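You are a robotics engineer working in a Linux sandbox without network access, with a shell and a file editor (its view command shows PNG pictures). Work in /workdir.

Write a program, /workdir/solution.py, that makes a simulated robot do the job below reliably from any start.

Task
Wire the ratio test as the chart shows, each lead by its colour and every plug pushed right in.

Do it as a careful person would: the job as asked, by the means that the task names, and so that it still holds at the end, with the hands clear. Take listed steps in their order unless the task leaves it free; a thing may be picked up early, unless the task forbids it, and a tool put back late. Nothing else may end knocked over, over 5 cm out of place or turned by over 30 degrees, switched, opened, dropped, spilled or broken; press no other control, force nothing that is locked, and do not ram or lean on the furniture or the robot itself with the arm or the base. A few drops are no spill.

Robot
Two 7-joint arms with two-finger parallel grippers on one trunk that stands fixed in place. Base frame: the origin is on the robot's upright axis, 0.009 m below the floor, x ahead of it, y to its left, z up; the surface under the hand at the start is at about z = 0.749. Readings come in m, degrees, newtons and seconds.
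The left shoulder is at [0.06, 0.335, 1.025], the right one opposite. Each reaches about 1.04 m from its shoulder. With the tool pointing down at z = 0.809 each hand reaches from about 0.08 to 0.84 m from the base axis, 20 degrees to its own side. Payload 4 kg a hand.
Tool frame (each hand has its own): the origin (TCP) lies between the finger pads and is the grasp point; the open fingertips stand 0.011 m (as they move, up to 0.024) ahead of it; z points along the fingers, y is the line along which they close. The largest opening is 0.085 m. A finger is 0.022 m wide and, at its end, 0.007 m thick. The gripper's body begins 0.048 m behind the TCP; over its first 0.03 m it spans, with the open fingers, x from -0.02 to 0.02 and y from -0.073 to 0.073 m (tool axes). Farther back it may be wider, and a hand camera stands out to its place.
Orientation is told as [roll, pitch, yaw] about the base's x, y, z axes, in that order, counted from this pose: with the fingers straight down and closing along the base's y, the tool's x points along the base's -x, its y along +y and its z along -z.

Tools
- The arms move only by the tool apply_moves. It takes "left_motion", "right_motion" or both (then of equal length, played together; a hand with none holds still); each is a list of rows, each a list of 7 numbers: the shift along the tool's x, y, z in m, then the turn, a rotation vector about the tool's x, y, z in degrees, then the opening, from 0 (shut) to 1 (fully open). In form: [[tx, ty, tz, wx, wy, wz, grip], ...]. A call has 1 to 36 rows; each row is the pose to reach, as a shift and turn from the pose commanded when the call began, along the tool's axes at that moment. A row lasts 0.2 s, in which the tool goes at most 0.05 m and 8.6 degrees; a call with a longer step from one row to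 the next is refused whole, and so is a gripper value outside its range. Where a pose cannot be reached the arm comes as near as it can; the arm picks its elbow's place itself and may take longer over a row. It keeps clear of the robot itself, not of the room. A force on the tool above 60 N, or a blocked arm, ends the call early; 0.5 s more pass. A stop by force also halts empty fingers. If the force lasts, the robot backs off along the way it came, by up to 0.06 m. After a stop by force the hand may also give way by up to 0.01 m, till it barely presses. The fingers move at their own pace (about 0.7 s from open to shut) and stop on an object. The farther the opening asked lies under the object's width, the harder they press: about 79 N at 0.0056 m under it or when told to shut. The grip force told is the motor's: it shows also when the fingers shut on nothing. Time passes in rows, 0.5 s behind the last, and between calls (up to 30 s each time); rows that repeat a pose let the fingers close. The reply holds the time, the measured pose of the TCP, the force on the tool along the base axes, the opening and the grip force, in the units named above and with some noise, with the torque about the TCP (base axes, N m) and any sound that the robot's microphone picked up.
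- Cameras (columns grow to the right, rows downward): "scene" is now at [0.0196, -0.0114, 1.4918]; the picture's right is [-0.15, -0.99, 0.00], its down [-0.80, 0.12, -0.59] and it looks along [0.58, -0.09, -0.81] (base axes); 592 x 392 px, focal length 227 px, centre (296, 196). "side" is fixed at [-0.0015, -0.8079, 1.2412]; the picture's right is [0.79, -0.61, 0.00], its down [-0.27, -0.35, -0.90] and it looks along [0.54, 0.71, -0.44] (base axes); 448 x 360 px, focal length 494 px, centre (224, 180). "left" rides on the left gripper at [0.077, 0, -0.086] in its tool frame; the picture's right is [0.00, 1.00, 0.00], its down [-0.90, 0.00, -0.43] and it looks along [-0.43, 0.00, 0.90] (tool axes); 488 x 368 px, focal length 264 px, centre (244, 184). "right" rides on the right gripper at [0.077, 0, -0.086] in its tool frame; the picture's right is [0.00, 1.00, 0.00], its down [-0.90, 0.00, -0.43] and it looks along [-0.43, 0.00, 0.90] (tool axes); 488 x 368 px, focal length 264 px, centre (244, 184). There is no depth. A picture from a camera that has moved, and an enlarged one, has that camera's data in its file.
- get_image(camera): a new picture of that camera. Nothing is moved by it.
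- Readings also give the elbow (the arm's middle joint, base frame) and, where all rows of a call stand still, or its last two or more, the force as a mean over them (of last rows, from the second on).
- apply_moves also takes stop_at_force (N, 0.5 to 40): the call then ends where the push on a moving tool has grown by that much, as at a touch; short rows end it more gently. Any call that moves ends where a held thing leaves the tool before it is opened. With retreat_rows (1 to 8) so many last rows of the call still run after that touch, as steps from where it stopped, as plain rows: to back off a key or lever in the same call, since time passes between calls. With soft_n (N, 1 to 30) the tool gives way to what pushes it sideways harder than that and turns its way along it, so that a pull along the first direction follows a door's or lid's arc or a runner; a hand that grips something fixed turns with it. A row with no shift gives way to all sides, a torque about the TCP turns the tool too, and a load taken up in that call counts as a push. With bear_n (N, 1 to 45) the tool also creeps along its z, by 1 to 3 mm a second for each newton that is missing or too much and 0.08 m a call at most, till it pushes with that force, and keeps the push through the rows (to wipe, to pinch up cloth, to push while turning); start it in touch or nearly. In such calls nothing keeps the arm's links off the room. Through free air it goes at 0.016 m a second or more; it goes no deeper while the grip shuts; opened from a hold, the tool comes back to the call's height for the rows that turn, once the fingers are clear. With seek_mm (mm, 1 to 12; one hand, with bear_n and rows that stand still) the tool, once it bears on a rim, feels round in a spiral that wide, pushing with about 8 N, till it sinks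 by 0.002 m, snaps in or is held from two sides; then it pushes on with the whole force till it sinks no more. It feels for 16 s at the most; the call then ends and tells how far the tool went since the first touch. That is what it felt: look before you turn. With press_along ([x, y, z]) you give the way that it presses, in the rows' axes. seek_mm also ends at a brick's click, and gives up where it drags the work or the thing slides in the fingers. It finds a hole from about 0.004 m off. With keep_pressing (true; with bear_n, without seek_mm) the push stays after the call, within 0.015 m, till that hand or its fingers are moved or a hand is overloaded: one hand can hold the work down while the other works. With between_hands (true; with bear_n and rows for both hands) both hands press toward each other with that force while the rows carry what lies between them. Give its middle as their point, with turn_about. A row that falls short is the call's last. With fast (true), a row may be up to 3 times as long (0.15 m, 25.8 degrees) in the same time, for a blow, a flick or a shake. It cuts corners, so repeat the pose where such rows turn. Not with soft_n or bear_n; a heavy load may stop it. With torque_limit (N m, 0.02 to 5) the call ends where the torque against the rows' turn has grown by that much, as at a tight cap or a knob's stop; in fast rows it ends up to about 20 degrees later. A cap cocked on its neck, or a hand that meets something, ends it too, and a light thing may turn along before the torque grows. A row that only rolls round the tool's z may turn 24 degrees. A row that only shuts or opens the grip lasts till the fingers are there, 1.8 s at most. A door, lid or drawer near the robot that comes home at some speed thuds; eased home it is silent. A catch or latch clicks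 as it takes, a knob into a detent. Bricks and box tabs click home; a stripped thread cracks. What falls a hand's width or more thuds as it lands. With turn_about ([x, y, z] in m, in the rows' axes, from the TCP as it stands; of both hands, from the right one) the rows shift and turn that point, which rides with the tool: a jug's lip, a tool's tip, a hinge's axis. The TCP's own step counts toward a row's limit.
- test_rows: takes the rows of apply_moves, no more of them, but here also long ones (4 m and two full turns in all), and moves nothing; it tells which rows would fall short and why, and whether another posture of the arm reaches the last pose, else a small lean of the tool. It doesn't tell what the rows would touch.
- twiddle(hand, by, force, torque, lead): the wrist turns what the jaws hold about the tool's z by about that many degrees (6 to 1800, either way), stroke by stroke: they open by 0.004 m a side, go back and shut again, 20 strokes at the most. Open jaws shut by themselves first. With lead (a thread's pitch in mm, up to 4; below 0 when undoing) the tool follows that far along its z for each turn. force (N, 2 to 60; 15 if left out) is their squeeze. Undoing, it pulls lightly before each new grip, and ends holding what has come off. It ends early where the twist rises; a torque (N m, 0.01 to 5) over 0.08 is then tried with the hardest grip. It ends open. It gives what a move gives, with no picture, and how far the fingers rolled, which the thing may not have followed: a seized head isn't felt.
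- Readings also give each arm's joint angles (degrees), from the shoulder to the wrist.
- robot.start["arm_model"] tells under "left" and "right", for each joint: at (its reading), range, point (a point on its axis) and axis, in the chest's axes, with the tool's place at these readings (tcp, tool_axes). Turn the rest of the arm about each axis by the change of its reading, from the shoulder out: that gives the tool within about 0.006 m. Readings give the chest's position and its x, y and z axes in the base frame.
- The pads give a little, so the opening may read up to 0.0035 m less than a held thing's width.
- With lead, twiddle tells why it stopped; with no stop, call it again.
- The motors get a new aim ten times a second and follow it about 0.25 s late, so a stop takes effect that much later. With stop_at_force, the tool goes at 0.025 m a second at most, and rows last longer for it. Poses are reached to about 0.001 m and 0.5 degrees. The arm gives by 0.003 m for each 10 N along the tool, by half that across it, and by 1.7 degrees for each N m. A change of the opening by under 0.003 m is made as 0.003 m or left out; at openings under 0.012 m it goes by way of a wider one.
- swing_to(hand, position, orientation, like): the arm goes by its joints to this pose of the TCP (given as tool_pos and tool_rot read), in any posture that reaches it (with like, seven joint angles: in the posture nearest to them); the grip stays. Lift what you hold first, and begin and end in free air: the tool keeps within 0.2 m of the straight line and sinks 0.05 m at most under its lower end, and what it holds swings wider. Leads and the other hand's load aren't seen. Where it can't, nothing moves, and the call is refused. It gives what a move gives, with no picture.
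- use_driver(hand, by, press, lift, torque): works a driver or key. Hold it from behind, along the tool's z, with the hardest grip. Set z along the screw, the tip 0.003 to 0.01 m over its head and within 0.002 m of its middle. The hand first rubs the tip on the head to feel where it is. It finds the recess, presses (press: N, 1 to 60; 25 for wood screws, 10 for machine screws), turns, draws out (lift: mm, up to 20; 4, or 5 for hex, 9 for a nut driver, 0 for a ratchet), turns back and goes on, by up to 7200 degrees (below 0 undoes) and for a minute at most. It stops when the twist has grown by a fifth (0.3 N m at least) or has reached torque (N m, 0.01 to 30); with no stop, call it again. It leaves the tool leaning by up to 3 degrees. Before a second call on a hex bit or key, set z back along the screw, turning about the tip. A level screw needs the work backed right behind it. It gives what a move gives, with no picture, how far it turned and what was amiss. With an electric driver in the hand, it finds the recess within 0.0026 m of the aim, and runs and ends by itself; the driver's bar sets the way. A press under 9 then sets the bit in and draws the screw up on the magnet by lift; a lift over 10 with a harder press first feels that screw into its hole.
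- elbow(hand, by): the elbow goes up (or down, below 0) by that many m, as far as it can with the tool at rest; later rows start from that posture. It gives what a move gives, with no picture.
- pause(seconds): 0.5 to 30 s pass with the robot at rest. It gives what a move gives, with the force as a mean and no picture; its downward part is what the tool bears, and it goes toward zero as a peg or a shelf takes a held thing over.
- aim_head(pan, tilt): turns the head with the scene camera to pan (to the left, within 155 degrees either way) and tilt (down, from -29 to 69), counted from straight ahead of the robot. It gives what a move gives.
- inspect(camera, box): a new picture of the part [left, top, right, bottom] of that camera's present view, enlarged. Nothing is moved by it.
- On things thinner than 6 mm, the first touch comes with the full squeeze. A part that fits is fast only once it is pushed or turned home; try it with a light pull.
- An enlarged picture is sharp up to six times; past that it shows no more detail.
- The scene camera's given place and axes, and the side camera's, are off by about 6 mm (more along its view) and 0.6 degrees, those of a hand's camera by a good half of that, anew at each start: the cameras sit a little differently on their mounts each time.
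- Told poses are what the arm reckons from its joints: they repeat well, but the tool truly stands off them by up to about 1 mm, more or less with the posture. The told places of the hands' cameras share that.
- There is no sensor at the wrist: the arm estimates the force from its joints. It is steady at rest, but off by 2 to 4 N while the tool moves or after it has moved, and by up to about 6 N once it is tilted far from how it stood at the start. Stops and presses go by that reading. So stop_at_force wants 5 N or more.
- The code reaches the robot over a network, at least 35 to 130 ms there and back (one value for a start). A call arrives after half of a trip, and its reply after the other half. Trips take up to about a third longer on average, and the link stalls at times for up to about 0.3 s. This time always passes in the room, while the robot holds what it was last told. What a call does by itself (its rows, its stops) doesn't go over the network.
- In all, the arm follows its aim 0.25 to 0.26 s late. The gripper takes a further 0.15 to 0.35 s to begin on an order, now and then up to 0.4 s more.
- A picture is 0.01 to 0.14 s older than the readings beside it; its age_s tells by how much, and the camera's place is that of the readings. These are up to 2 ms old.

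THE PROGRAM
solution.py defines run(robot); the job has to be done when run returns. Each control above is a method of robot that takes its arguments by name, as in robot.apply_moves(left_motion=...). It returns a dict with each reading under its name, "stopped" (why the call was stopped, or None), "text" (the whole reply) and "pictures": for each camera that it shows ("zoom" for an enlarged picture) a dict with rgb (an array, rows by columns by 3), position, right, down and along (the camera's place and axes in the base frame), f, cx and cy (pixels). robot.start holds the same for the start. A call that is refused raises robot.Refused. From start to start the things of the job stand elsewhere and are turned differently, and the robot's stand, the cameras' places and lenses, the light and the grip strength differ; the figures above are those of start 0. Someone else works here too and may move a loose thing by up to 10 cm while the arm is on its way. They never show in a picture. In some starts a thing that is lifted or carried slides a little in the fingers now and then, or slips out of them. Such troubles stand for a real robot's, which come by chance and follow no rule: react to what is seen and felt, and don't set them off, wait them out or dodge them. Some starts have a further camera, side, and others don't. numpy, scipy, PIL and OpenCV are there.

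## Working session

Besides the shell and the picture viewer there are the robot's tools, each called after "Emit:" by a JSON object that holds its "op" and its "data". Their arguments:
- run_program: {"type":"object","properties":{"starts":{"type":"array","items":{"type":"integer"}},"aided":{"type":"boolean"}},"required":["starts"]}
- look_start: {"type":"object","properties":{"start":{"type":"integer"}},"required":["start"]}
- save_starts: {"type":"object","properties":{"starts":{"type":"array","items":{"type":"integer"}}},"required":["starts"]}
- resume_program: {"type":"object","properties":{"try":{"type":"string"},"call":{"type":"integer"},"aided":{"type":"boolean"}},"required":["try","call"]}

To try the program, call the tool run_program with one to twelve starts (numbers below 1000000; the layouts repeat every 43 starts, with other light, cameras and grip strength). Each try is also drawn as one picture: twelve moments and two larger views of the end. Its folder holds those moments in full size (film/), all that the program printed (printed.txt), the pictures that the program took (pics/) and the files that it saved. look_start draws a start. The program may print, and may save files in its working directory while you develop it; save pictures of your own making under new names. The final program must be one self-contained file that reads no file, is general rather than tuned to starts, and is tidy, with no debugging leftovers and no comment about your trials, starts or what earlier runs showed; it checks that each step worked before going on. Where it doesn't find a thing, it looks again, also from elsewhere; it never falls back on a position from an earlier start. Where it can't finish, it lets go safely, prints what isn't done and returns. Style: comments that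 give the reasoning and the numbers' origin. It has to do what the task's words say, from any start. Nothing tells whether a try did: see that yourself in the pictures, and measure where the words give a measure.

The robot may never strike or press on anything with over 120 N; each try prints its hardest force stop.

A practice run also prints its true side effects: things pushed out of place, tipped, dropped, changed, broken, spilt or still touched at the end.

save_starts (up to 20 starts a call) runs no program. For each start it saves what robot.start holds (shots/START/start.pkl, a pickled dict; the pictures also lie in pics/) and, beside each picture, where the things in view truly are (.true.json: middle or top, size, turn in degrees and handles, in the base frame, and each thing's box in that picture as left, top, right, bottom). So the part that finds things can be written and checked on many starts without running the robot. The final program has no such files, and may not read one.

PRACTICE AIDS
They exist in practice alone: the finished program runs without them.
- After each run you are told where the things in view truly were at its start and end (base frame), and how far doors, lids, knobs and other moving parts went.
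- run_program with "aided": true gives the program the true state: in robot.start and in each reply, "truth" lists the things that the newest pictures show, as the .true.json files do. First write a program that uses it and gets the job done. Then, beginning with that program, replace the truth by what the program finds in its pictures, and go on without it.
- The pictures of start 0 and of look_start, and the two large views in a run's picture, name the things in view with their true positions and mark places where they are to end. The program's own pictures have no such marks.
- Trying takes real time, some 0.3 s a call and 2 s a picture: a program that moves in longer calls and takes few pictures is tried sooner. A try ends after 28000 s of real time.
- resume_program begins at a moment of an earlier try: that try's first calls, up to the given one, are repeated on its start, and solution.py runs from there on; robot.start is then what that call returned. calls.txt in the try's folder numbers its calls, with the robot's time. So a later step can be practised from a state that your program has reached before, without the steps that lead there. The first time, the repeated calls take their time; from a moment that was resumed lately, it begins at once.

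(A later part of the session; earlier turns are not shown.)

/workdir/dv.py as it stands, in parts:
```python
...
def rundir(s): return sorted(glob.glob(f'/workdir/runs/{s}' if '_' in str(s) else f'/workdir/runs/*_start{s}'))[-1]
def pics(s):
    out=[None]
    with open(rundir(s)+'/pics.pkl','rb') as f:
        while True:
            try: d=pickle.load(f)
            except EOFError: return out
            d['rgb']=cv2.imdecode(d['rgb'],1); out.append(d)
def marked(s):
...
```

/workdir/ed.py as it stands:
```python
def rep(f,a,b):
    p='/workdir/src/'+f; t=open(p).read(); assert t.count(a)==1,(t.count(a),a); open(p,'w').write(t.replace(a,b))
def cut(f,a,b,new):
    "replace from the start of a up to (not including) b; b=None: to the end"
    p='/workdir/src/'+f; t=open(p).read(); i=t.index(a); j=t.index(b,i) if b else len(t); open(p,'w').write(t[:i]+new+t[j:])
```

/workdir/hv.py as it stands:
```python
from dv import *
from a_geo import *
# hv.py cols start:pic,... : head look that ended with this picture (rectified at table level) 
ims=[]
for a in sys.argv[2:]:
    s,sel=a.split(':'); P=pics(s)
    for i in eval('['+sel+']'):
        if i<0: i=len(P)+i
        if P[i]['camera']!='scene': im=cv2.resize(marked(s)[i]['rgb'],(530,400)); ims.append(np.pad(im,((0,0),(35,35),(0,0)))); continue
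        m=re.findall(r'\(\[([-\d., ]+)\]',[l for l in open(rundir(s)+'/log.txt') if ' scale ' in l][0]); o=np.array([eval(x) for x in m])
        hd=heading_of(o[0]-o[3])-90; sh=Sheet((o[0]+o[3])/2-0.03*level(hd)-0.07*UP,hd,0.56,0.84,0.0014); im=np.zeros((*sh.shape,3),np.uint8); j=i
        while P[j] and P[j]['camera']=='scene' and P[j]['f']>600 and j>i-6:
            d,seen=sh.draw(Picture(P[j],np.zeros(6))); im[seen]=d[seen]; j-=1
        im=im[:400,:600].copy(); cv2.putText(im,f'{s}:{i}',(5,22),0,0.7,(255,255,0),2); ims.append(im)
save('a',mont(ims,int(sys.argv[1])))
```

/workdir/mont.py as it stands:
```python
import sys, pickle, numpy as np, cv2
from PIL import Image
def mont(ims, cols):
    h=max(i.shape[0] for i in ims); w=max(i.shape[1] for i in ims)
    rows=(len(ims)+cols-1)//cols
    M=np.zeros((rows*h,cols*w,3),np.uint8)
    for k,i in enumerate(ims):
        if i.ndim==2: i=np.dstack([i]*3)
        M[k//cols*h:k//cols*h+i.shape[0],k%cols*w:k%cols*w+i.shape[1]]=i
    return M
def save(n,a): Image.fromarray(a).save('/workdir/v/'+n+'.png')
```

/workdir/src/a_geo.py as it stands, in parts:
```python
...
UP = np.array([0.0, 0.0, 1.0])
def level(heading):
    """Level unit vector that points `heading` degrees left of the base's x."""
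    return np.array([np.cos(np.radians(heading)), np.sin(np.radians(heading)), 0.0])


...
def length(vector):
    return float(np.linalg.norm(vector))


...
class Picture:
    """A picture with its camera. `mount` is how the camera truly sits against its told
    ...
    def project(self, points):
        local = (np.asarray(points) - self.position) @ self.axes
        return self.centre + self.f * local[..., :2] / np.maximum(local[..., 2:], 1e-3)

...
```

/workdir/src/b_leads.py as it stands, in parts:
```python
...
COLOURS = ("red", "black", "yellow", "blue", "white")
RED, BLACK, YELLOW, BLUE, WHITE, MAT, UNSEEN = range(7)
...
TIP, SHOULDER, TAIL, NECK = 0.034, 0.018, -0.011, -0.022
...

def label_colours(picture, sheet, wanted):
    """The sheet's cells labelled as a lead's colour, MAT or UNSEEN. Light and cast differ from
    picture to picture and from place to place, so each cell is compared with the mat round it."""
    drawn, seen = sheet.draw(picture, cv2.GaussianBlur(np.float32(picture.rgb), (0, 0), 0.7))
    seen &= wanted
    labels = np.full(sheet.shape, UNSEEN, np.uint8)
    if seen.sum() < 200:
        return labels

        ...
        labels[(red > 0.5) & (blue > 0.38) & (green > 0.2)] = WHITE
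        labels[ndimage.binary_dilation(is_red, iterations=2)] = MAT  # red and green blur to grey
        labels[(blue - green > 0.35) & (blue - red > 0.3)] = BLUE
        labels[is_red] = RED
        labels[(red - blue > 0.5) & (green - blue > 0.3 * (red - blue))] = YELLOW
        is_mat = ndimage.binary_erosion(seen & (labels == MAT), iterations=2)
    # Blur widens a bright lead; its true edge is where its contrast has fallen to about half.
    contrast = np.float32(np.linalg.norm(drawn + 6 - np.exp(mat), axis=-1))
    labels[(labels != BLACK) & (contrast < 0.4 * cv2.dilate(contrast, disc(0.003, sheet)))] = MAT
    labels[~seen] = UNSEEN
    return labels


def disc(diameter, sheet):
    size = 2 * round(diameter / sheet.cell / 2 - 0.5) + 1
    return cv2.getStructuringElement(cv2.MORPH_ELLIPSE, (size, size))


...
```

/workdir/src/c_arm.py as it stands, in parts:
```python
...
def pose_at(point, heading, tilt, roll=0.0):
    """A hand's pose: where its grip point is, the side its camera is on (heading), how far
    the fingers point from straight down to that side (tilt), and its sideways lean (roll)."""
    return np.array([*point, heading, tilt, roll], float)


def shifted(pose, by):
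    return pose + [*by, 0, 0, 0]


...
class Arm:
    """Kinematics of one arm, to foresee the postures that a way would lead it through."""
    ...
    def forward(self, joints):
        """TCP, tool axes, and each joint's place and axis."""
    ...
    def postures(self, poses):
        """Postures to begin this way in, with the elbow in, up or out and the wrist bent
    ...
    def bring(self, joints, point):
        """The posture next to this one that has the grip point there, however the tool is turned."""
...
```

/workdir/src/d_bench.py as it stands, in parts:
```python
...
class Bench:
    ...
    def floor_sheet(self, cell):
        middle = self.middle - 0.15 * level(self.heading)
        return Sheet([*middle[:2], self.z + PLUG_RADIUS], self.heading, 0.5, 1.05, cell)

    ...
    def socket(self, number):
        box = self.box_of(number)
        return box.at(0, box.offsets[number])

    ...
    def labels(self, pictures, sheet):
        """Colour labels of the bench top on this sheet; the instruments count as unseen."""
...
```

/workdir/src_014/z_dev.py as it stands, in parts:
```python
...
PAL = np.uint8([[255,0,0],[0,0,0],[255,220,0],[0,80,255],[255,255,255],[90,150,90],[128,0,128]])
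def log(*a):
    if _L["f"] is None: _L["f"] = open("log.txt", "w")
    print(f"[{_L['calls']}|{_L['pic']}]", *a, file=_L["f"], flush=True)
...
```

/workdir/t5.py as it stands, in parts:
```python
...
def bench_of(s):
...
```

View /workdir/v/a.png

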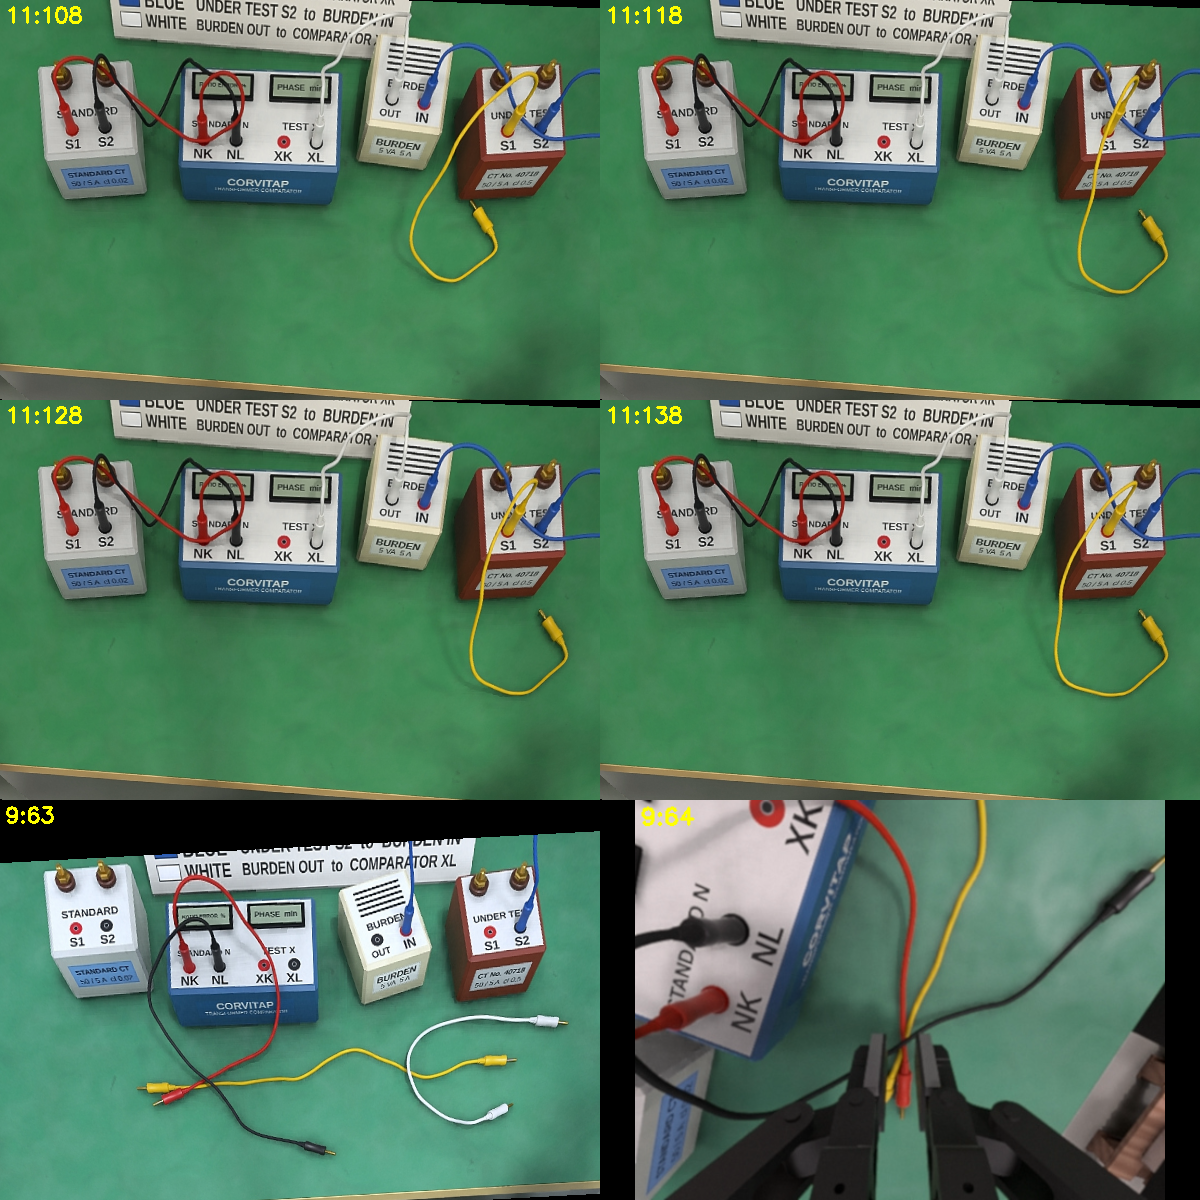

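```bash
cd /workdir && cat dv.py | head -40; cat nv.py; grep -n "yellow \[" runs/017_start11/log.txt | tail -12 | cut -c1-200; python3 hv.py 2 11:109,119,124,129
```

```text
import sys,glob,re,builtins; sys.path.insert(0,'/workdir/src')
from mont import *
np.set_printoptions(suppress=True,linewidth=200)
builtins.log=print; builtins.dump=builtins.mark=builtins.spy=lambda *a:None
PAL=np.uint8([[255,0,0],[0,0,0],[255,220,0],[0,80,255],[255,255,255],[90,150,90],[128,0,128]])
def rundir(s): return sorted(glob.glob(f'/workdir/runs/{s}' if '_' in str(s) else f'/workdir/runs/*_start{s}'))[-1]
def pics(s):
    out=[None]
    with open(rundir(s)+'/pics.pkl','rb') as f:
        while True:
            try: d=pickle.load(f)
            except EOFError: return out
            d['rgb']=cv2.imdecode(d['rgb'],1); out.append(d)
def marked(s):
    P=pics(s)
    for l in open(rundir(s)+'/log.txt'):
        m=re.match(r'\[\d+\|(\d+)\] MARK (.*)',l)
        if m:
            for u,v in eval(m[2]): cv2.drawMarker(P[int(m[1])]['rgb'],(round(u),round(v)),(0,255,255),0,9,1)
    for i,p in enumerate(P):
        if p: cv2.putText(p['rgb'],f'{s}:{i}',(5,22),0,0.7,(255,255,0),2)
    return P
if __name__=='__main__':
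    # dv.py cols scale start:sel start:sel ...   sel = list of numbers | head | pin | wide [+slice]
    ims=[]
    for a in sys.argv[3:]:
        s,sel=a.split(':',1); P=marked(s)
        m=re.match(r'(head|pin|wide|all)(.*)',sel)
        if m:
            k=m[1]; I=[i for i,p in enumerate(P) if p and (k=='all' or (k=='head')==(p['camera']=='scene') and (k=='head' or (p['f']>1000)==(k=='pin')))]
            I=eval('I'+m[2])
        else: I=eval('['+sel+']')
        for i in I:
            im=P[i]['rgb']
            if m and m[1]=='pin': im=im[:,134:354]
            ims.append(cv2.resize(im,None,fx=float(sys.argv[2]),fy=float(sys.argv[2]),interpolation=cv2.INTER_AREA))
    save('a',mont(ims,int(sys.argv[1])))
from dv import *
from c_arm import *
# nv.py start:pic ... : top view of near pictures beside their labels
ims=[]
for a in sys.argv[2:]:
    s,sel=a.split(':'); P=pics(s)
    for i in eval('['+sel+']'):
        im=P[i]['rgb'][20:300,104:384].copy(); cv2.putText(im,f'{s}:{i}',(5,22),0,0.7,(255,255,0),2); ims.append(im)
        ims.append(cv2.resize(cv2.imread(glob.glob(rundir(s)+f'/d{i:03d}_*.png')[0])[...,::-1],(140,140),interpolation=cv2.INTER_AREA))
        ims[-2:]=[np.hstack([cv2.resize(ims[-2],(200,200),interpolation=cv2.INTER_AREA),cv2.resize(ims[-1],(200,200))])]
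save('a',mont(ims,int(sys.argv[1])))
672:[498|96] yellow [([0.458, -0.228], -165, 0.75), ([0.552, -0.312], -61, 0.7), ([0.502, -0.225], -50, 0.55)]
699:[520|101] yellow [([0.551, -0.311], -65, 0.67), ([0.486, -0.203], -20, 0.45), ([0.504, -0.223], -47, 0.44)]
757:[561|108] yellow [([0.624, -0.207], -18, 0.41), ([0.547, -0.177], 170, 0.41)]
772:[574|113] yellow [([0.547, -0.177], 170, 0.41), ([0.63, -0.21], -24, 0.36)]
799:[596|118] yellow [([0.495, -0.371], -40, 0.45), ([0.535, -0.27], 177, 0.38), ([0.47, -0.309], 71, 0.36)]
814:[609|123] yellow [([0.496, -0.371], -40, 0.45), ([0.533, -0.27], 178, 0.39), ([0.47, -0.309], 71, 0.36)]
832:[625|128] yellow [([0.496, -0.372], -40, 0.45), ([0.467, -0.302], 76, 0.41), ([0.556, -0.26], -8, 0.37)]
848:[639|133] yellow [([0.495, -0.37], -41, 0.45), ([0.536, -0.258], 176, 0.41), ([0.467, -0.302], 75, 0.41)]
868:[657|138] yellow [([0.537, -0.236], 0, 0.47), ([0.462, -0.297], -95, 0.45), ([0.496, -0.371], -41, 0.45)]
888:[675|143] yellow [([0.537, -0.236], 0, 0.47), ([0.461, -0.299], -94, 0.46), ([0.496, -0.371], -41, 0.45)]
908:[693|148] yellow [([0.537, -0.236], 0, 0.46), ([0.496, -0.371], -41, 0.45), ([0.462, -0.298], -95, 0.44)]
935:[715|153] yellow [([0.53, -0.323], -180, 0.65), ([0.641, -0.2], -25, 0.5), ([0.481, -0.292], -68, 0.47)]
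```

View /workdir/v/a.png

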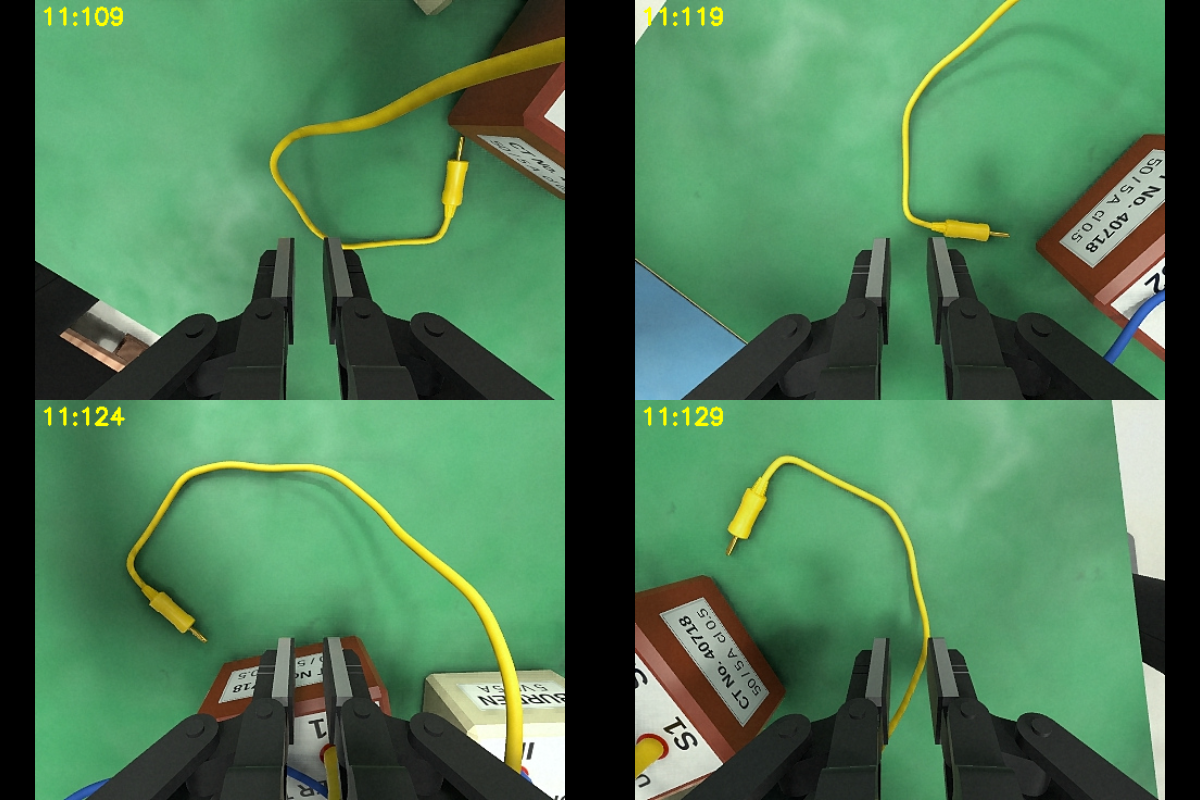

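```bash
cd /workdir && cat t5.py | head -40; cat src/z_dev.py; python3 - <<'E'
from dv import *
from b_leads import *
im=cv2.imread(glob.glob(rundir(11)+'/d118_*.png')[0])[...,::-1]
print(im.shape)
m=np.all(im==PAL[2],axis=-1)
mask=cv2.morphologyEx(np.uint8(m),cv2.MORPH_CLOSE,np.ones((3,3),np.uint8))
print(cv2.GaussianBlur(np.float32(mask),(0,0),5).max())
save('a',im[:,450:])
E
```

```text
from dv import *
from f_job import *
def bench_of(s):
    L=open(rundir(s)+'/log.txt').read(); b=Bench.__new__(Bench); b.seated={}
    mounts={m[0]:np.r_[np.array(m[1].split(),float)/1e3,np.radians(np.array(m[2].split(),float))] for m in re.findall(r'mount (\w+) \[(.*?)\] \[(.*?)\]',L)}
    m=re.search(r' scale (\S+) z (\S+) (\[\(.*\)\])',L); b.scale,b.z=float(m[1]),float(m[2]); pl=[]
    for (o,h),spec in zip(eval(m[3]),INSTRUMENTS):
        n=len(spec[0]); pl+=[np.array(o)+level(h+90)*PITCH*b.scale*((n-1)/2-k) for k in range(n)]
    pl=np.array(pl); b.instruments=[Instrument(sp,pl,b.scale,[]) for sp in INSTRUMENTS]
    b.middle=pl.mean(0); b.heading=heading_of(pl[:4].mean(0)-pl[6:].mean(0))-90; b.mounts=mounts
    return b
if __name__=='__main__':
  ims=[]; builtins.log=lambda *a:None
  for s in ('014_start4','014_start1','014_start2','014_start5'):
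    P=pics(s); b=bench_of(s); L=open(rundir(s)+'/log.txt').read(); old={int(m[0]):m[1:] for m in re.findall(r'\|(\d+)\]    pin \d+ \(.*\) (\S+) (\d+) (\d+)',L)}; D=[]
    for i,p in enumerate(P):
        if p and p['camera']!='scene' and p['f']>1000:
            pic=Picture(p,np.zeros(6)); r=find_pin(pic,pic.position+0.152*pic.ray([245,160]))
            d=None if r is None or i not in old else np.array([r[0][0],r[0][1]-.5,r[1]+.5])-np.array(old[i],float)
            if d is None or abs(d).max()>4:
                im=p['rgb'].copy()
                if r: [cv2.drawMarker(im,(round(r[0][0]),round(v)),(0,255,255),0,15,3) for v in (r[0][1],r[1])]
                ims.append(cv2.resize(im[:300,174:314],(60,128),interpolation=cv2.INTER_AREA))
            else: D.append(d)
    print(s,len(D),np.mean(D,0).round(1),np.std(D,0).round(1))
    i=int(re.search(r'\|(\d+)\]   plan',L)[1]); I=[j for j in range(i-3,i+1)]; sh=b.floor_sheet(0.001)
    m=b.labels([Picture(P[j],b.mounts['scene']) for j in I],sh); out=''
    T={tuple(t['centre']):t['name'] for j in I for t in P[j]['truth'] if t['name'].endswith('plug')}
    for c in range(5):
        F=find_plugs(m,sh,c,(sh.points()-b.middle)@level(b.heading)>-0.31); used=[]
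        for t,n in T.items():
            if n.startswith(COLOURS[c]):
                f=min(F,key=lambda f:length(f.place-t)); d=np.array(t)-f.place; used.append(id(f)); out+=' %s(%.0f,%.0f %.2f)'%(n[:3],d@level(f.heading)*1e3-6,d@level(f.heading+90)*1e3,f.score)
        out+=' x%.2f'%max([f.score for f in F if id(f) not in used],default=0)
    print(out)
  save('a',mont(ims,20))


import pickle, traceback
np.set_printoptions(suppress=True, linewidth=200)
_L = {"n": 0, "pic": 0, "f": None, "calls": 0}
PAL = np.uint8([[255,0,0],[0,0,0],[255,220,0],[0,80,255],[255,255,255],[90,150,90],[128,0,128]])
def log(*a):
    if _L["f"] is None: _L["f"] = open("log.txt", "w")
    print(f"[{_L['calls']}|{_L['pic']}]", *a, file=_L["f"], flush=True)
def dump(name, labels):
    cv2.imwrite(f"d{_L['pic']:03d}_{name}.png", PAL[labels][..., ::-1])
def mark(picture, pts):
    log("MARK", [(round(float(u), 1), round(float(v), 1)) for u, v in pts])
def spy(*a): pass
class _Tap:
    def __init__(s, r): s.r = r; s.start = r.start; s.Refused = r.Refused
    def __getattr__(s, k):
        f = getattr(s.r, k)
        def g(**kw):
            rep = f(**kw); _L["calls"] += 1
            if rep.get("pictures"):
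                _L["pic"] += 1
                d = dict(list(rep["pictures"].values())[0], camera=kw["camera"], truth=rep.get("truth"), last={k: v for k, v in _L.get("last", {}).items() if k not in ("pictures", "truth", "text")})
                d["rgb"] = cv2.imencode(".jpg", d["rgb"], [cv2.IMWRITE_JPEG_QUALITY, 97, cv2.IMWRITE_JPEG_SAMPLING_FACTOR, cv2.IMWRITE_JPEG_SAMPLING_FACTOR_444])[1]
                with open("pics.pkl", "ab") as o: pickle.dump(d, o)
            elif "time_s" in rep: _L["last"] = rep
            return rep
        return g
_run = run
def run(robot):
    try: _run(_Tap(robot))
    except Exception: print(traceback.format_exc()[-900:])
(501, 1051, 3)
0.9393166
```

View /workdir/v/a.png

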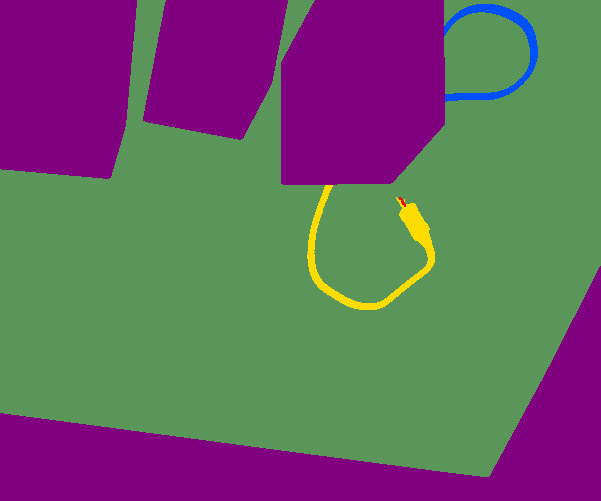

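```bash
cd /workdir && cp -r src src_017 && nproc && cat > t11.py <<'E'
from t5 import *
import b_leads, d_bench, multiprocessing as mp
builtins.log=lambda *a:None
src=open('src/b_leads.py').read()
old="    labels[(labels != BLACK) & (contrast < 0.4 * cv2.dilate(contrast, disc(0.003, sheet)))] = MAT\n"
def variant(f,d):
    if f is None: return src
    return src.replace(old,f"""    for colour in (RED, YELLOW, BLUE, WHITE):
        own = labels == colour
        labels[own & (contrast < {f} * cv2.dilate(contrast * own, disc({d}, sheet)))] = MAT
""").replace("< 0.93","< 0.97")
V=[(None,0),(0.4,0.007),(0.5,0.007),(0.45,0.011)]
def one(a):
    s,i=a; P=pics(s); b=bench_of(s); sh=b.floor_sheet(0.001); out=[]
    I=[j for j in range(i-3,i+1) if P[j]['camera']=='scene']
    for v in V:
        g={}; exec(variant(*v),g); d_bench.label_colours=g['label_colours']
        m=b.labels([Picture(P[j],b.mounts['scene']) for j in I],sh)
        top=~np.all(cv2.imread(rundir(s)+f'/d{i:03d}_map.png')[...,::-1]==PAL[6],axis=-1); m[~top]=6
        out.append([[(p.place,p.score) for p in g['find_plugs'](m,sh,c,top)] for c in range(5)])
    return out
jobs=[]
for s in (1,5,6,7,9,11):
    I=sorted(int(f[-11:-8]) for f in glob.glob(rundir(s)+'/d*_map.png')); jobs+=[(s,i) for i in I[::3]]
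R=mp.Pool(4).map(one,jobs)
for c in range(5):
    for k,v in enumerate(V):
        T=[];F=[]
        for r in R:
            true=[]
            for vv in r:
                for p,sc in vv[c]:
                    if sc>0.62 and all(length(p-q)>0.012 for q in true): true.append(p)
            T+=[max([sc for p,sc in r[k][c] if length(p-q)<0.012],default=0) for q in true]
            F+=[sc for p,sc in r[k][c] if all(length(p-q)>0.012 for q in true)]
        print(COLOURS[c],v,len(T),np.percentile(T,[0,5,20,50]).round(2),'false',len(F),np.sort(F)[-3:].round(2))
E
time python3 t11.py
```

```text
2
red (None, 0) 23 [0.71 0.72 0.75 0.79] false 41 [0.45 0.48 0.49]
red (0.4, 0.007) 23 [0.71 0.72 0.75 0.8 ] false 38 [0.45 0.48 0.49]
red (0.5, 0.007) 23 [0.72 0.74 0.77 0.8 ] false 32 [0.45 0.48 0.49]
red (0.45, 0.011) 23 [0.74 0.75 0.78 0.8 ] false 31 [0.45 0.48 0.49]
black (None, 0) 41 [0.62 0.64 0.67 0.77] false 117 [0.6  0.61 0.61]
black (0.4, 0.007) 41 [0.62 0.64 0.67 0.77] false 118 [0.6  0.61 0.61]
black (0.5, 0.007) 41 [0.62 0.64 0.67 0.77] false 118 [0.6  0.61 0.61]
black (0.45, 0.011) 41 [0.62 0.64 0.67 0.77] false 118 [0.6  0.61 0.61]
yellow (None, 0) 51 [0.   0.   0.62 0.67] false 168 [0.5  0.51 0.57]
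yellow (0.4, 0.007) 51 [0.56 0.58 0.7  0.77] false 20 [0.44 0.45 0.45]
yellow (0.5, 0.007) 51 [0.57 0.63 0.73 0.79] false 2 [0.37 0.38]
yellow (0.45, 0.011) 51 [0.58 0.64 0.76 0.8 ] false 3 [0.36 0.37 0.42]
blue (None, 0) 33 [0.69 0.7  0.74 0.78] false 10 [0.43 0.43 0.43]
blue (0.4, 0.007) 33 [0.69 0.7  0.77 0.8 ] false 7 [0.41 0.41 0.42]
blue (0.5, 0.007) 33 [0.67 0.69 0.75 0.79] false 4 [0.36 0.36 0.37]
blue (0.45, 0.011) 33 [0.67 0.68 0.7  0.74] false 5 [0.37 0.37 0.37]
white (None, 0) 34 [0.71 0.72 0.76 0.79] false 12 [0.55 0.55 0.56]
white (0.4, 0.007) 34 [0.73 0.74 0.77 0.8 ] false 12 [0.56 0.56 0.56]
white (0.5, 0.007) 34 [0.73 0.74 0.76 0.79] false 12 [0.55 0.55 0.55]
white (0.45, 0.011) 34 [0.74 0.74 0.77 0.8 ] false 12 [0.55 0.55 0.55]
real	1m52.597s
user	3m22.914s
sys	0m18.417s
```

```bash
cd /workdir && python3 - <<'E'
from ed import *
rep('b_leads.py',"    labels[(labels != BLACK) & (contrast < 0.4 * cv2.dilate(contrast, disc(0.003, sheet)))] = MAT\n","""    for colour in (RED, YELLOW, BLUE, WHITE):
        own = labels == colour
        labels[own & (contrast < 0.5 * cv2.dilate(contrast * own, disc(0.007, sheet)))] = MAT
""")
rep('b_leads.py',"< 0.93","< 0.97")
E
for s in 11 9; do grep -n -B4 -A2 "NOTE refused" runs/017_start$s/log.txt | cut -c1-150 | head -24; echo; done; grep -c . runs/017_start9/calls.txt; grep -n -i "refus" runs/017_start9/calls.txt | cut -c1-400 | head -4; sed -n 300,306p runs/017_start9/calls.txt | cut -c1-300
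```

```text
205-[172|40]    touch -0.0 0.012
206-[173|40]   mv l 3 [  0.401   0.088   0.797 316.5   -14.8     0.   ] err [-0.1  0.1 -2.2  0.  -0.1  0. ] F [ 2.  -1.7 -1.1] 0.012 [35 42 -3 94  4 5
207-[174|40]   swing l [  0.4    0.09   0.86 334.1    1.01  -5.8 ] [ 34  26   5 109 -11  45   4] off 1.0 F [-1.4  0.5 -1.5] 0.012  264.5
208-[175|40]   swing l [  0.43   0.18   0.88 367.21  12.19 -14.48] [ 32  14  19 128 -31  25   4] off 4.0 F [-1.5 -0.8 -0.7] 0.012  266.3
209:[175|40]    NOTE refused
210:[175|40]    NOTE refused
211-[176|40]   swing l [  0.55   0.28   0.91 396.82  75.1   -0.13] [ 57  49  17 128 -85 -62   3] off 1.0 F [-4.2 -2.2 -2.4] 0.012  271.8
212-[177|40]   mv l 6 [ 0.553  0.28   0.879 36.788 75.     0.   ] err [ 0.8  0.  -0.1  0.2 -0.2  0.1] F [-4.7 -1.  -1. ] 0.012 [ 57  54  17 127 -84 -6
--
429-[325|66]   swing r [  0.49  -0.17   1.06 121.24 -23.54 -31.54] [-22   7 -66 111  49  51  45] off 5.0 F [ 1.3 -0.8 -2.8] 0.0116  507.2
430-[326|66]   swing r [  0.48  -0.1    1.27 146.84 -60.33 -49.94] [-37 -22 -77 103  50  46  45] off 1.0 F [ 1.  -2.4 -1.8] 0.0116  509.3
431-[327|66]   swing r [  0.51  -0.29   1.23 125.01 -62.95 -44.67] [-59 -26 -77 109  49  45  44] off 0.0 F [1.7 0.4 1.7] 0.0116  511.1
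432-[328|66]   swing r [  0.53  -0.47   1.19  87.81 -38.47 -46.61] [-91 -11 -90 103  47  46  44] off 2.0 F [0.3 0.5 0.3] 0.0116  513.3
433:[328|66]    NOTE refused
434:[328|66]    NOTE refused
435:[328|66]    NOTE refused
436-[328|66]    NOTE it found no way there; nothing moved
437-[329|66]   swing r [  0.52  -0.39   1.08  88.69 -18.92 -34.5 ] [-64   7 -79 109  46  49  45] off 1.0 F [-0.2 -0.8  1.4] 0.0116  515.8
--
649-[480|92]   swing r [ 0.47 -0.18  1.06 34.15 30.9   0.09] [ 38  -4  25 112 -14  43  29] off 3.0 F [ 1.4 -2.2 -2.4] 0.0116  749.9
650-[481|92]   swing r [ 0.47 -0.11  1.27 32.74 71.41 14.97] [ 49 -24  22 120 -26  12  21] off 1.0 F [ 1.6 -4.2  0. ] 0.0116  752.2
651-[482|92]   swing r [ 0.49 -0.2   1.19 12.77 59.89 31.69] [ 45 -23  32 126 -35  14  16] off 2.0 F [ 1.2 -1.8  2.2] 0.0116  753.5
652-[483|92]   swing r [  0.49  -0.1    1.04 -17.24  24.32  43.44] [ 50  -2  32 127 -61  17  10] off 2.0 F [ 0.9 -2.7  0.9] 0.0116  755.7
653:[483|92]    NOTE refused

385-[300|59]   swing r [  0.48  -0.12   1.26  34.73  70.97 -12.04] [ 35 -22   8 121 -14  10  31] off 1.0 F [-1.9 -1.5  1.4] 0.012  436.7
386-[301|59]   swing r [ 0.46 -0.25  1.22 17.8  65.15  6.78] [ 24 -29  18 125 -21  21  25] off 1.0 F [-0.7 -1.8  1.3] 0.012  438.8
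387-[302|59]   swing r [ 0.45 -0.39  1.18 -7.13 55.76 25.98] [ 11 -29  30 125 -28  30  19] off 1.0 F [-0.6 -0.2  2.5] 0.012  440.1
388-[303|59]   swing r [  0.49  -0.27   1.04 -33.17  15.37  40.07] [ -4  -2   9 124 -51  39  11] off 3.0 F [-0.9 -1.5  0.6] 0.012  442.2
389:[303|59]    NOTE refused
390:[303|59]    NOTE refused
391-[303|59]    NOTE it found no way there; nothing moved
392-[304|59]   swing r [ 0.47 -0.27  0.94  0.54 16.4  15.28] [  7  10  14 118 -30  41  26] off 1.0 F [ 1.  -0.3 -0.1] 0.012  444.2
--
653-[493|98]   swing r [  0.49  -0.21   1.06  94.67 -11.84 -33.93] [-23   5 -61 110  42  51  32] off 5.0 F [ 0.2  1.  -0.3] 0.012  721.4
654-[494|98]   swing r [  0.49  -0.12   1.26 129.3  -45.21 -61.79] [-36 -23 -71 105  46  41  33] off 1.0 F [-0.9 -2.1 -0.8] 0.012  723.4
655-[495|98]   swing r [  0.48  -0.3    1.22 118.54 -59.78 -54.28] [-54 -31 -70 114  47  42  34] off 1.0 F [-2.2 -0.6 -0.5] 0.012  725.8
656-[496|98]   swing r [  0.47  -0.48   1.18  90.53 -51.34 -48.3 ] [-80 -22 -77 114  49  44  35] off 1.0 F [-2.6 -0.2 -1.8] 0.012  727.7
657:[496|98]    NOTE refused
658-[497|98]   swing r [  0.51  -0.28   0.9   67.97  41.73 -20.74] [-71  53 -76 127  58  13  37] off 1.0 F [ 1.  -2.3  1.4] 0.012  733.5
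659-[498|98]   swing r [ 0.61 -0.29  0.9  33.5  74.7   0.03] [-63  69 -55 129  44 -35  38] off 1.0 F [ 0.6 -3.2  1.7] 0.012  736.7

715
300 436.7 s swing_to
301 438.8 s swing_to
302 440.1 s swing_to
303 442.2 s swing_to
304 444.2 s swing_to
305 446.1 s swing_to
306 447.9 s swing_to
```

```bash
cd /workdir && ls shots | head -30 | tr '\n' ' '; cat > t12.py <<'E'
from t5 import *
builtins.log=lambda *a:None
def case(s,line,num,hd,land):
    st=pickle.load(open(f'shots/{s}/start.pkl','rb')); arm=Arm(st,'right'); b=bench_of(s)
    L=open(rundir(s)+'/log.txt').read().split('\n')
    i=line
    while ' mv r' not in L[i]: i-=1
    start=np.radians(np.array(re.findall(r'\[([^\[\]]*)\]',L[i])[4].split(),float))
    over=pose_at(b.socket(num)+(SHOULDER+0.066)*UP,hd,75); home=shifted(over,-0.066*UP)
    ps=sorted(arm.postures([over,home]),key=lambda p:p[0]**2+0.2*length(p[1]-start)); post=ps[0][1]
    print(s,np.degrees(start).round(),[(round(p[0],2),np.degrees(p[1]).round().astype(int).tolist()) for p in ps[:3]])
    front=over[:3]-0.1*level(b.heading); front[2]=b.z+0.155
    for f,pt in ((0.76,(front+land)/2),(0.9,front),(1,over[:3])):
        j=arm.bring(start+f*(post-start),pt); tcp,ax,P,_=arm.forward(j)
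        print('  ',np.degrees(j).round(),tcp.round(2),'elbow',P[3].round(2),'wrist',P[5].round(2))
    return arm
arm=case(11,428,8,35,[0.53,-0.47,1.19])
case(11,649,4,6,[0.49,-0.2,1.19])
case(9,385,6,-5,[0.45,-0.39,1.18])
print(np.degrees(arm.limits).round().T)
E
python3 t12.py; grep -h -A1 "plan" runs/017_start11/log.txt | head -0; grep -c "NOTE refused" runs/017*/log.txt; grep -c " swing " runs/017*/log.txt
```

```text
0 1 10 11 12 13 14 15 16 17 18 19 2 20 21 22 23 24 25 26 27 28 29 3 4 5 6 7 8 9 11 [ -7.  47. -47. 105.  58.  59.  45.] [(np.float64(0.1), [-59, 69, -58, 130, 35, -35, 44]), (np.float64(0.11), [-57, 65, -53, 130, 40, -38, 36]), (np.float64(0.18), [-25, 48, -6, 131, 56, -70, 2])]
   [-101.   26. -100.  127.   42.   11.   44.] [ 0.51 -0.38  1.06] elbow [ 0.01 -0.5   1.41] wrist [ 0.28 -0.43  1.26]
   [-71.  53. -73. 128.  48.   7.  44.] [ 0.51 -0.29  0.91] elbow [ 0.16 -0.65  1.28] wrist [ 0.35 -0.46  1.11]
   [-59.  69. -58. 130.  35. -35.  44.] [ 0.6  -0.27  0.91] elbow [ 0.25 -0.67  1.18] wrist [ 0.36 -0.44  0.99]
11 [29. 42. 18. 97. -4. 55. 40.] [(np.float64(0.54), [72, 52, 20, 120, -55, -57, -1])]
   [ 48.  -1.  35. 125. -61.  26.   9.] [ 0.47 -0.11  1.06] elbow [ 0.06 -0.34  1.45] wrist [ 0.31 -0.27  1.27]
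   [ 78.  36.  16. 126. -75. -43.   3.] [0.46 0.01 0.91] elbow [ 0.12 -0.09  1.37] wrist [ 0.2  -0.01  1.07]
   [ 72.  52.  20. 120. -55. -57.  -1.] [0.56 0.02 0.9 ] elbow [ 0.17 -0.02  1.28] wrist [ 0.26 -0.01  0.98]
9 [ 26.  38.  14. 107.   6.  45.  53.] [(np.float64(0.1), [42, 51, 4, 129, -44, -73, -3]), (np.float64(0.16), [70, 60, 43, 130, -35, -52, -31]), (np.float64(0.16), [70, 60, 43, 130, 145, 52, 149])]
   [  9.  -2.  23. 124. -50.  40.  11.] [ 0.48 -0.27  1.05] elbow [ 0.05 -0.34  1.45] wrist [ 0.31 -0.39  1.28]
   [ 51.  36.  -4. 127. -82. -56.   3.] [ 0.51 -0.14  0.91] elbow [ 0.22 -0.15  1.37] wrist [ 0.26 -0.06  1.07]
   [ 42.  51.   4. 129. -44. -73.  -3.] [ 0.61 -0.15  0.89] elbow [ 0.31 -0.11  1.29] wrist [ 0.31 -0.12  0.97]
[[-175. -126. -175.    2. -175. -117. -175.]
 [ 175.  126.  175.  145.  175.  117.  175.]]
runs/017_start1/log.txt:0
runs/017_start11/log.txt:7
runs/017_start5/log.txt:1
runs/017_start6/log.txt:0
runs/017_start7/log.txt:2
runs/017_start9/log.txt:3
runs/017_start1/log.txt:210
runs/017_start11/log.txt:296
runs/017_start5/log.txt:218
runs/017_start6/log.txt:170
runs/017_start7/log.txt:216
runs/017_start9/log.txt:226
```

```bash
cd /workdir && python3 - <<'E'
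import glob,re
for f in sorted(glob.glob('runs/*/log.txt')):
    L=open(f).read().split('\n'); n=0
    for i,l in enumerate(L):
        if re.search(r'touch \S+ 0\.0',l): n+=1; t0=L[i-1].split()[-1]; k=i
        if ('left the tool' in l and ('mv' in l or 'swing' in l)) or 'slid ' in l:
            print(f[5:-8],'pick',n,'t0',t0,'calls',i-k,l[:60],l.split()[-1], L[i-1].split()[-1])
E
ls runs | tr '\n' ' '; grep -B14 "home 15.9" runs/017_start6/log.txt | cut -c1-175 | sed 's/  */ /g' | tail -9
```

```text
014_start1 pick 15 t0 856.0 calls 1 [515|146]   mv r 25 [  0.583   0.004   0.887 -13.645  75.    857.8 0.0128
014_start2 pick 3 t0 177.5 calls 1 [105|40]   mv r 19 [  0.625  -0.137   0.893 -35.302  75.     179.0 0.0128
015_start5 pick 2 t0 151.5 calls 2 [109|31]   mv l 3 [  0.419   0.096   0.783 266.9    -0.4     152.6 ]
016_start1 pick 12 t0 832.6 calls 30 [571|107] TROUBLE the plug has slid too far in the fingers fingers 868.0
016_start1 pick 14 t0 935.6 calls 31 [635|119] TROUBLE the plug has slid too far in the fingers fingers 969.5
016_start1 pick 15 t0 994.6 calls 3 [656|124]   swing r [ 0.4  -0.19  0.85 40.76 13.67 -5.93] [  998.8 997.5
016_start1 pick 16 t0 1026.3 calls 31 [699|131] TROUBLE the plug has slid too far in the fingers fingers 1062.3
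016_start1 pick 18 t0 1124.8 calls 50 [774|144] TROUBLE the plug has slid too far in the fingers fingers 1179.2
016_start1 pick 19 t0 1202.5 calls 31 [815|151] TROUBLE the plug has slid too far in the fingers fingers 1239.3
016_start1 pick 20 t0 1262.5 calls 33 [856|158] TROUBLE the plug has slid too far in the fingers fingers 1299.2
016_start1 pick 21 t0 1322.1 calls 33 [897|165] TROUBLE the plug has slid too far in the fingers fingers 1358.4
016_start1 pick 22 t0 1422.7 calls 58 [983|184] TROUBLE the plug has slid too far in the fingers fingers 1482.7
016_start10 pick 7 t0 531.6 calls 2 [358|72]   swing r [  0.35  -0.3    0.86  74.26 -11.91 -10.7 534.8 532.8
016_start10 pick 12 t0 814.8 calls 9 [549|106] TROUBLE the plug has slid too far in the fingers fingers []
016_start3 pick 16 t0 1031.3 calls 35 [690|131] TROUBLE the plug has slid too far in the fingers fingers 1072.8
016_start7 pick 11 t0 709.6 calls 2 [486|95]   mv l 3 [  0.543   0.218   0.78  138.7    -0.      710.8 ]
016_start7 pick 12 t0 745.3 calls 2 [509|100]   mv l 3 [  0.549   0.233   0.78  111.9    -0.1    746.7 ]
017_start1 pick 3 t0 249.8 calls 3 [178|40]   swing r [ 0.46 -0.23  0.84 70.56 -8.14 -5.35] [ 3 252.9 ]
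003_start0 004_start0 005_start0 006_start0 007_start0 008_start14 008_start17 008_start22 008_start24 008_start25 008_start28 008_start4 008_start7 009_start5 010_start5 011_start5 012_start1 012_start2 012_start5 013_start5 014_start1 014_start2 014_start4 014_start5 015_start1 015_start2 015_start4 015_start5 016_start1 016_start10 016_start3 016_start5 016_start6 016_start7 016_start8 016_start9 017_start1 017_start11 017_start5 017_start6 017_start7 017_start9 [416|62] mv l 11 [ 0.639 0.067 0.829 3.991 78.1 0.082] err [-0.3 0. 2.9 0.1 0.3 -0.1] F [-3.9 -2.2 5.7] 0.0129 [ 62 65 18 116 -55 -64 -9] 640.2
[416|62] sunk 10.4
[417|62] mv l 2 [ 0.638 0.067 0.826 4.098 78.4 0.02 ] err [ 0.9 0.1 4. 0.1 0.4 -0.1] F [-5.5 -2. 11.9] 0.0129 [ 62 66 18 115 -55 -64 -10] 641.2
[418|62] mv l 2 [ 0.637 0.066 0.82 3.988 78. 0.118] err [ 2.2 0.3 8.7 -0.1 1. -0.2] F [-3.6 -1.4 18.3] 0.0125 [ 62 66 18 115 -54 -65 -10] 642.2
[419|62] mv l 2 [ 0.637 0.067 0.814 4.177 77.399 0.233] err [ 2.8 -0. 13.5 -0.1 1.6 -0.3] F [-5.1 -0.4 23.7] 0.0125 [ 62 66 18 115 -55 -65 -10] 643.2
[420|62] mv l 2 [ 0.636 0.067 0.808 4.164 76.799 0.368] err [ 3.8 -0.3 19.3 0.2 2.5 -0.5] F [-7. 0.4 31.4] 0.0125 [ 62 66 18 115 -56 -65 -10] 644.2
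[421|62] mv l 2 [ 0.634 0.067 0.802 3.852 75.898 0.5 ] err [ 5.2 -0.1 24.3 0.1 3.2 -1.1] F [-4.1 -0.7 37.9] 0.0122 [ 61 66 18 115 -54 -65 -11] snap 645.2
[422|62] mv l 5 [ 0.64 0.067 0.826 3.958 79.117 -0.605] err [-0.1 0.2 0.1 0. 0.1 -0.3] F [-3.7 -1.4 7.1] 0.0122 [ 61 67 18 115 -54 -66 -11] 646.8
[422|62] home 15.9 True
```

```bash
cd /workdir && ls runs/017_start6 | grep -v "^d[0-9]"; ls runs/017_start6/film | tail -5; cat runs/017_start6/printed.txt | cut -c1-600; for s in 1 5 6 7 9 11; do grep -h -B3 "   home" runs/017_start$s/log.txt | python3 -c "
import sys,re
o=[]
for l in sys.stdin:
    m=re.search(r'F \[(.*?)\]',l)
    if m: o.append(m[1].split()[2].split('.')[0]+'!'*('snap' in l))
    if 'home' in l: print('/'.join(o[:-1]),'h'+l.split()[2],end=' | '); o=[]
print()"; done; grep -h -o "heard.*\|[^ ]*snap[^.]*" runs/017_start6/log.txt | sort | uniq -c | head -3
```

```text
calls.txt
film
film.png
log.txt
pics
pics.pkl
printed.txt
solution.py
07_300s.png
08_415s.png
09_571s.png
10_637s.png
11_723s.png
9 seated in 10
11/13! h16.3 | 9/12! h16.5 | 15/23! h17.0 | 16/19! h17.3 | 10/14! h14.8 | 14/15! h16.5 | 11/13! h16.6 | 13/13! h16.9 | 14/17! h17.0 | 18/18! h17.5 | 
28/28! h16.9 | 29/34! h18.0 | 34/37! h17.8 | 25/27! h17.1 | 33/36! h17.2 | 31/33! h17.0 | 29/32! h17.0 | 26/28! h17.0 | 35/36! h17.0 | 27/30! h16.9 | 
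17/21! h16.8 | 15/16! h16.7 | 19/23! h17.1 | 12/14! h15.9 | 10/12! h16.9 | 11/15! h16.9 | 16/18! h16.8 | 31/37! h15.9 | 16/16! h16.9 | 
23/25! h16.3 | 26/30! h16.6 | 27/26! h17.1 | 22/26! h16.2 | 25/26! h15.9 | 22/24! h16.4 | 27/30! h16.3 | 24/26! h15.8 | 24/25! h16.4 | 
45/43! h15.7 | 23/28! h15.4 | 43/53 h12.2 | 24/29! h11.4 | 19/23! h15.8 | 46/54 h10.7 | 34/38! h12.9 | 18/21! h15.6 | 42/42! h15.7 | 41/49 h15.9 | 17/22! h15.0 | 40/47 h6.0 | 39/48 h9.0 | 16/18! h15.4 | 
18/20! h16.3 | 19/19! h16.5 | 7!/16 h16.3 | 8/12! h16.3 | 21/21! h16.6 | 13/17! h16.7 | 9/9! h16.7 | 14/14! h16.4 | 20/21! h16.9 | 16/18! h16.8 | 
      1 snap 147
      1 snap 211
      1 snap 290
```

```bash
cd /workdir && python3 - <<'E'
from dv import *
P=marked(6)
a=[P[61]['rgb'][:,60:430],P[62]['rgb'][:,60:430]]
from a_geo import *
for j in range(66,70):
    p=Picture(P[j],np.zeros(6)); u,v=p.project(np.array([0.64,0.067,0.815])).astype(int)
    if 45<u<540 and 45<v<340: a.append(cv2.resize(P[j]['rgb'][v-45:v+45,u-45:u+45],(370,368),interpolation=cv2.INTER_CUBIC)); break
save('a',mont(a,3))
E
```

```text
(no output)
```

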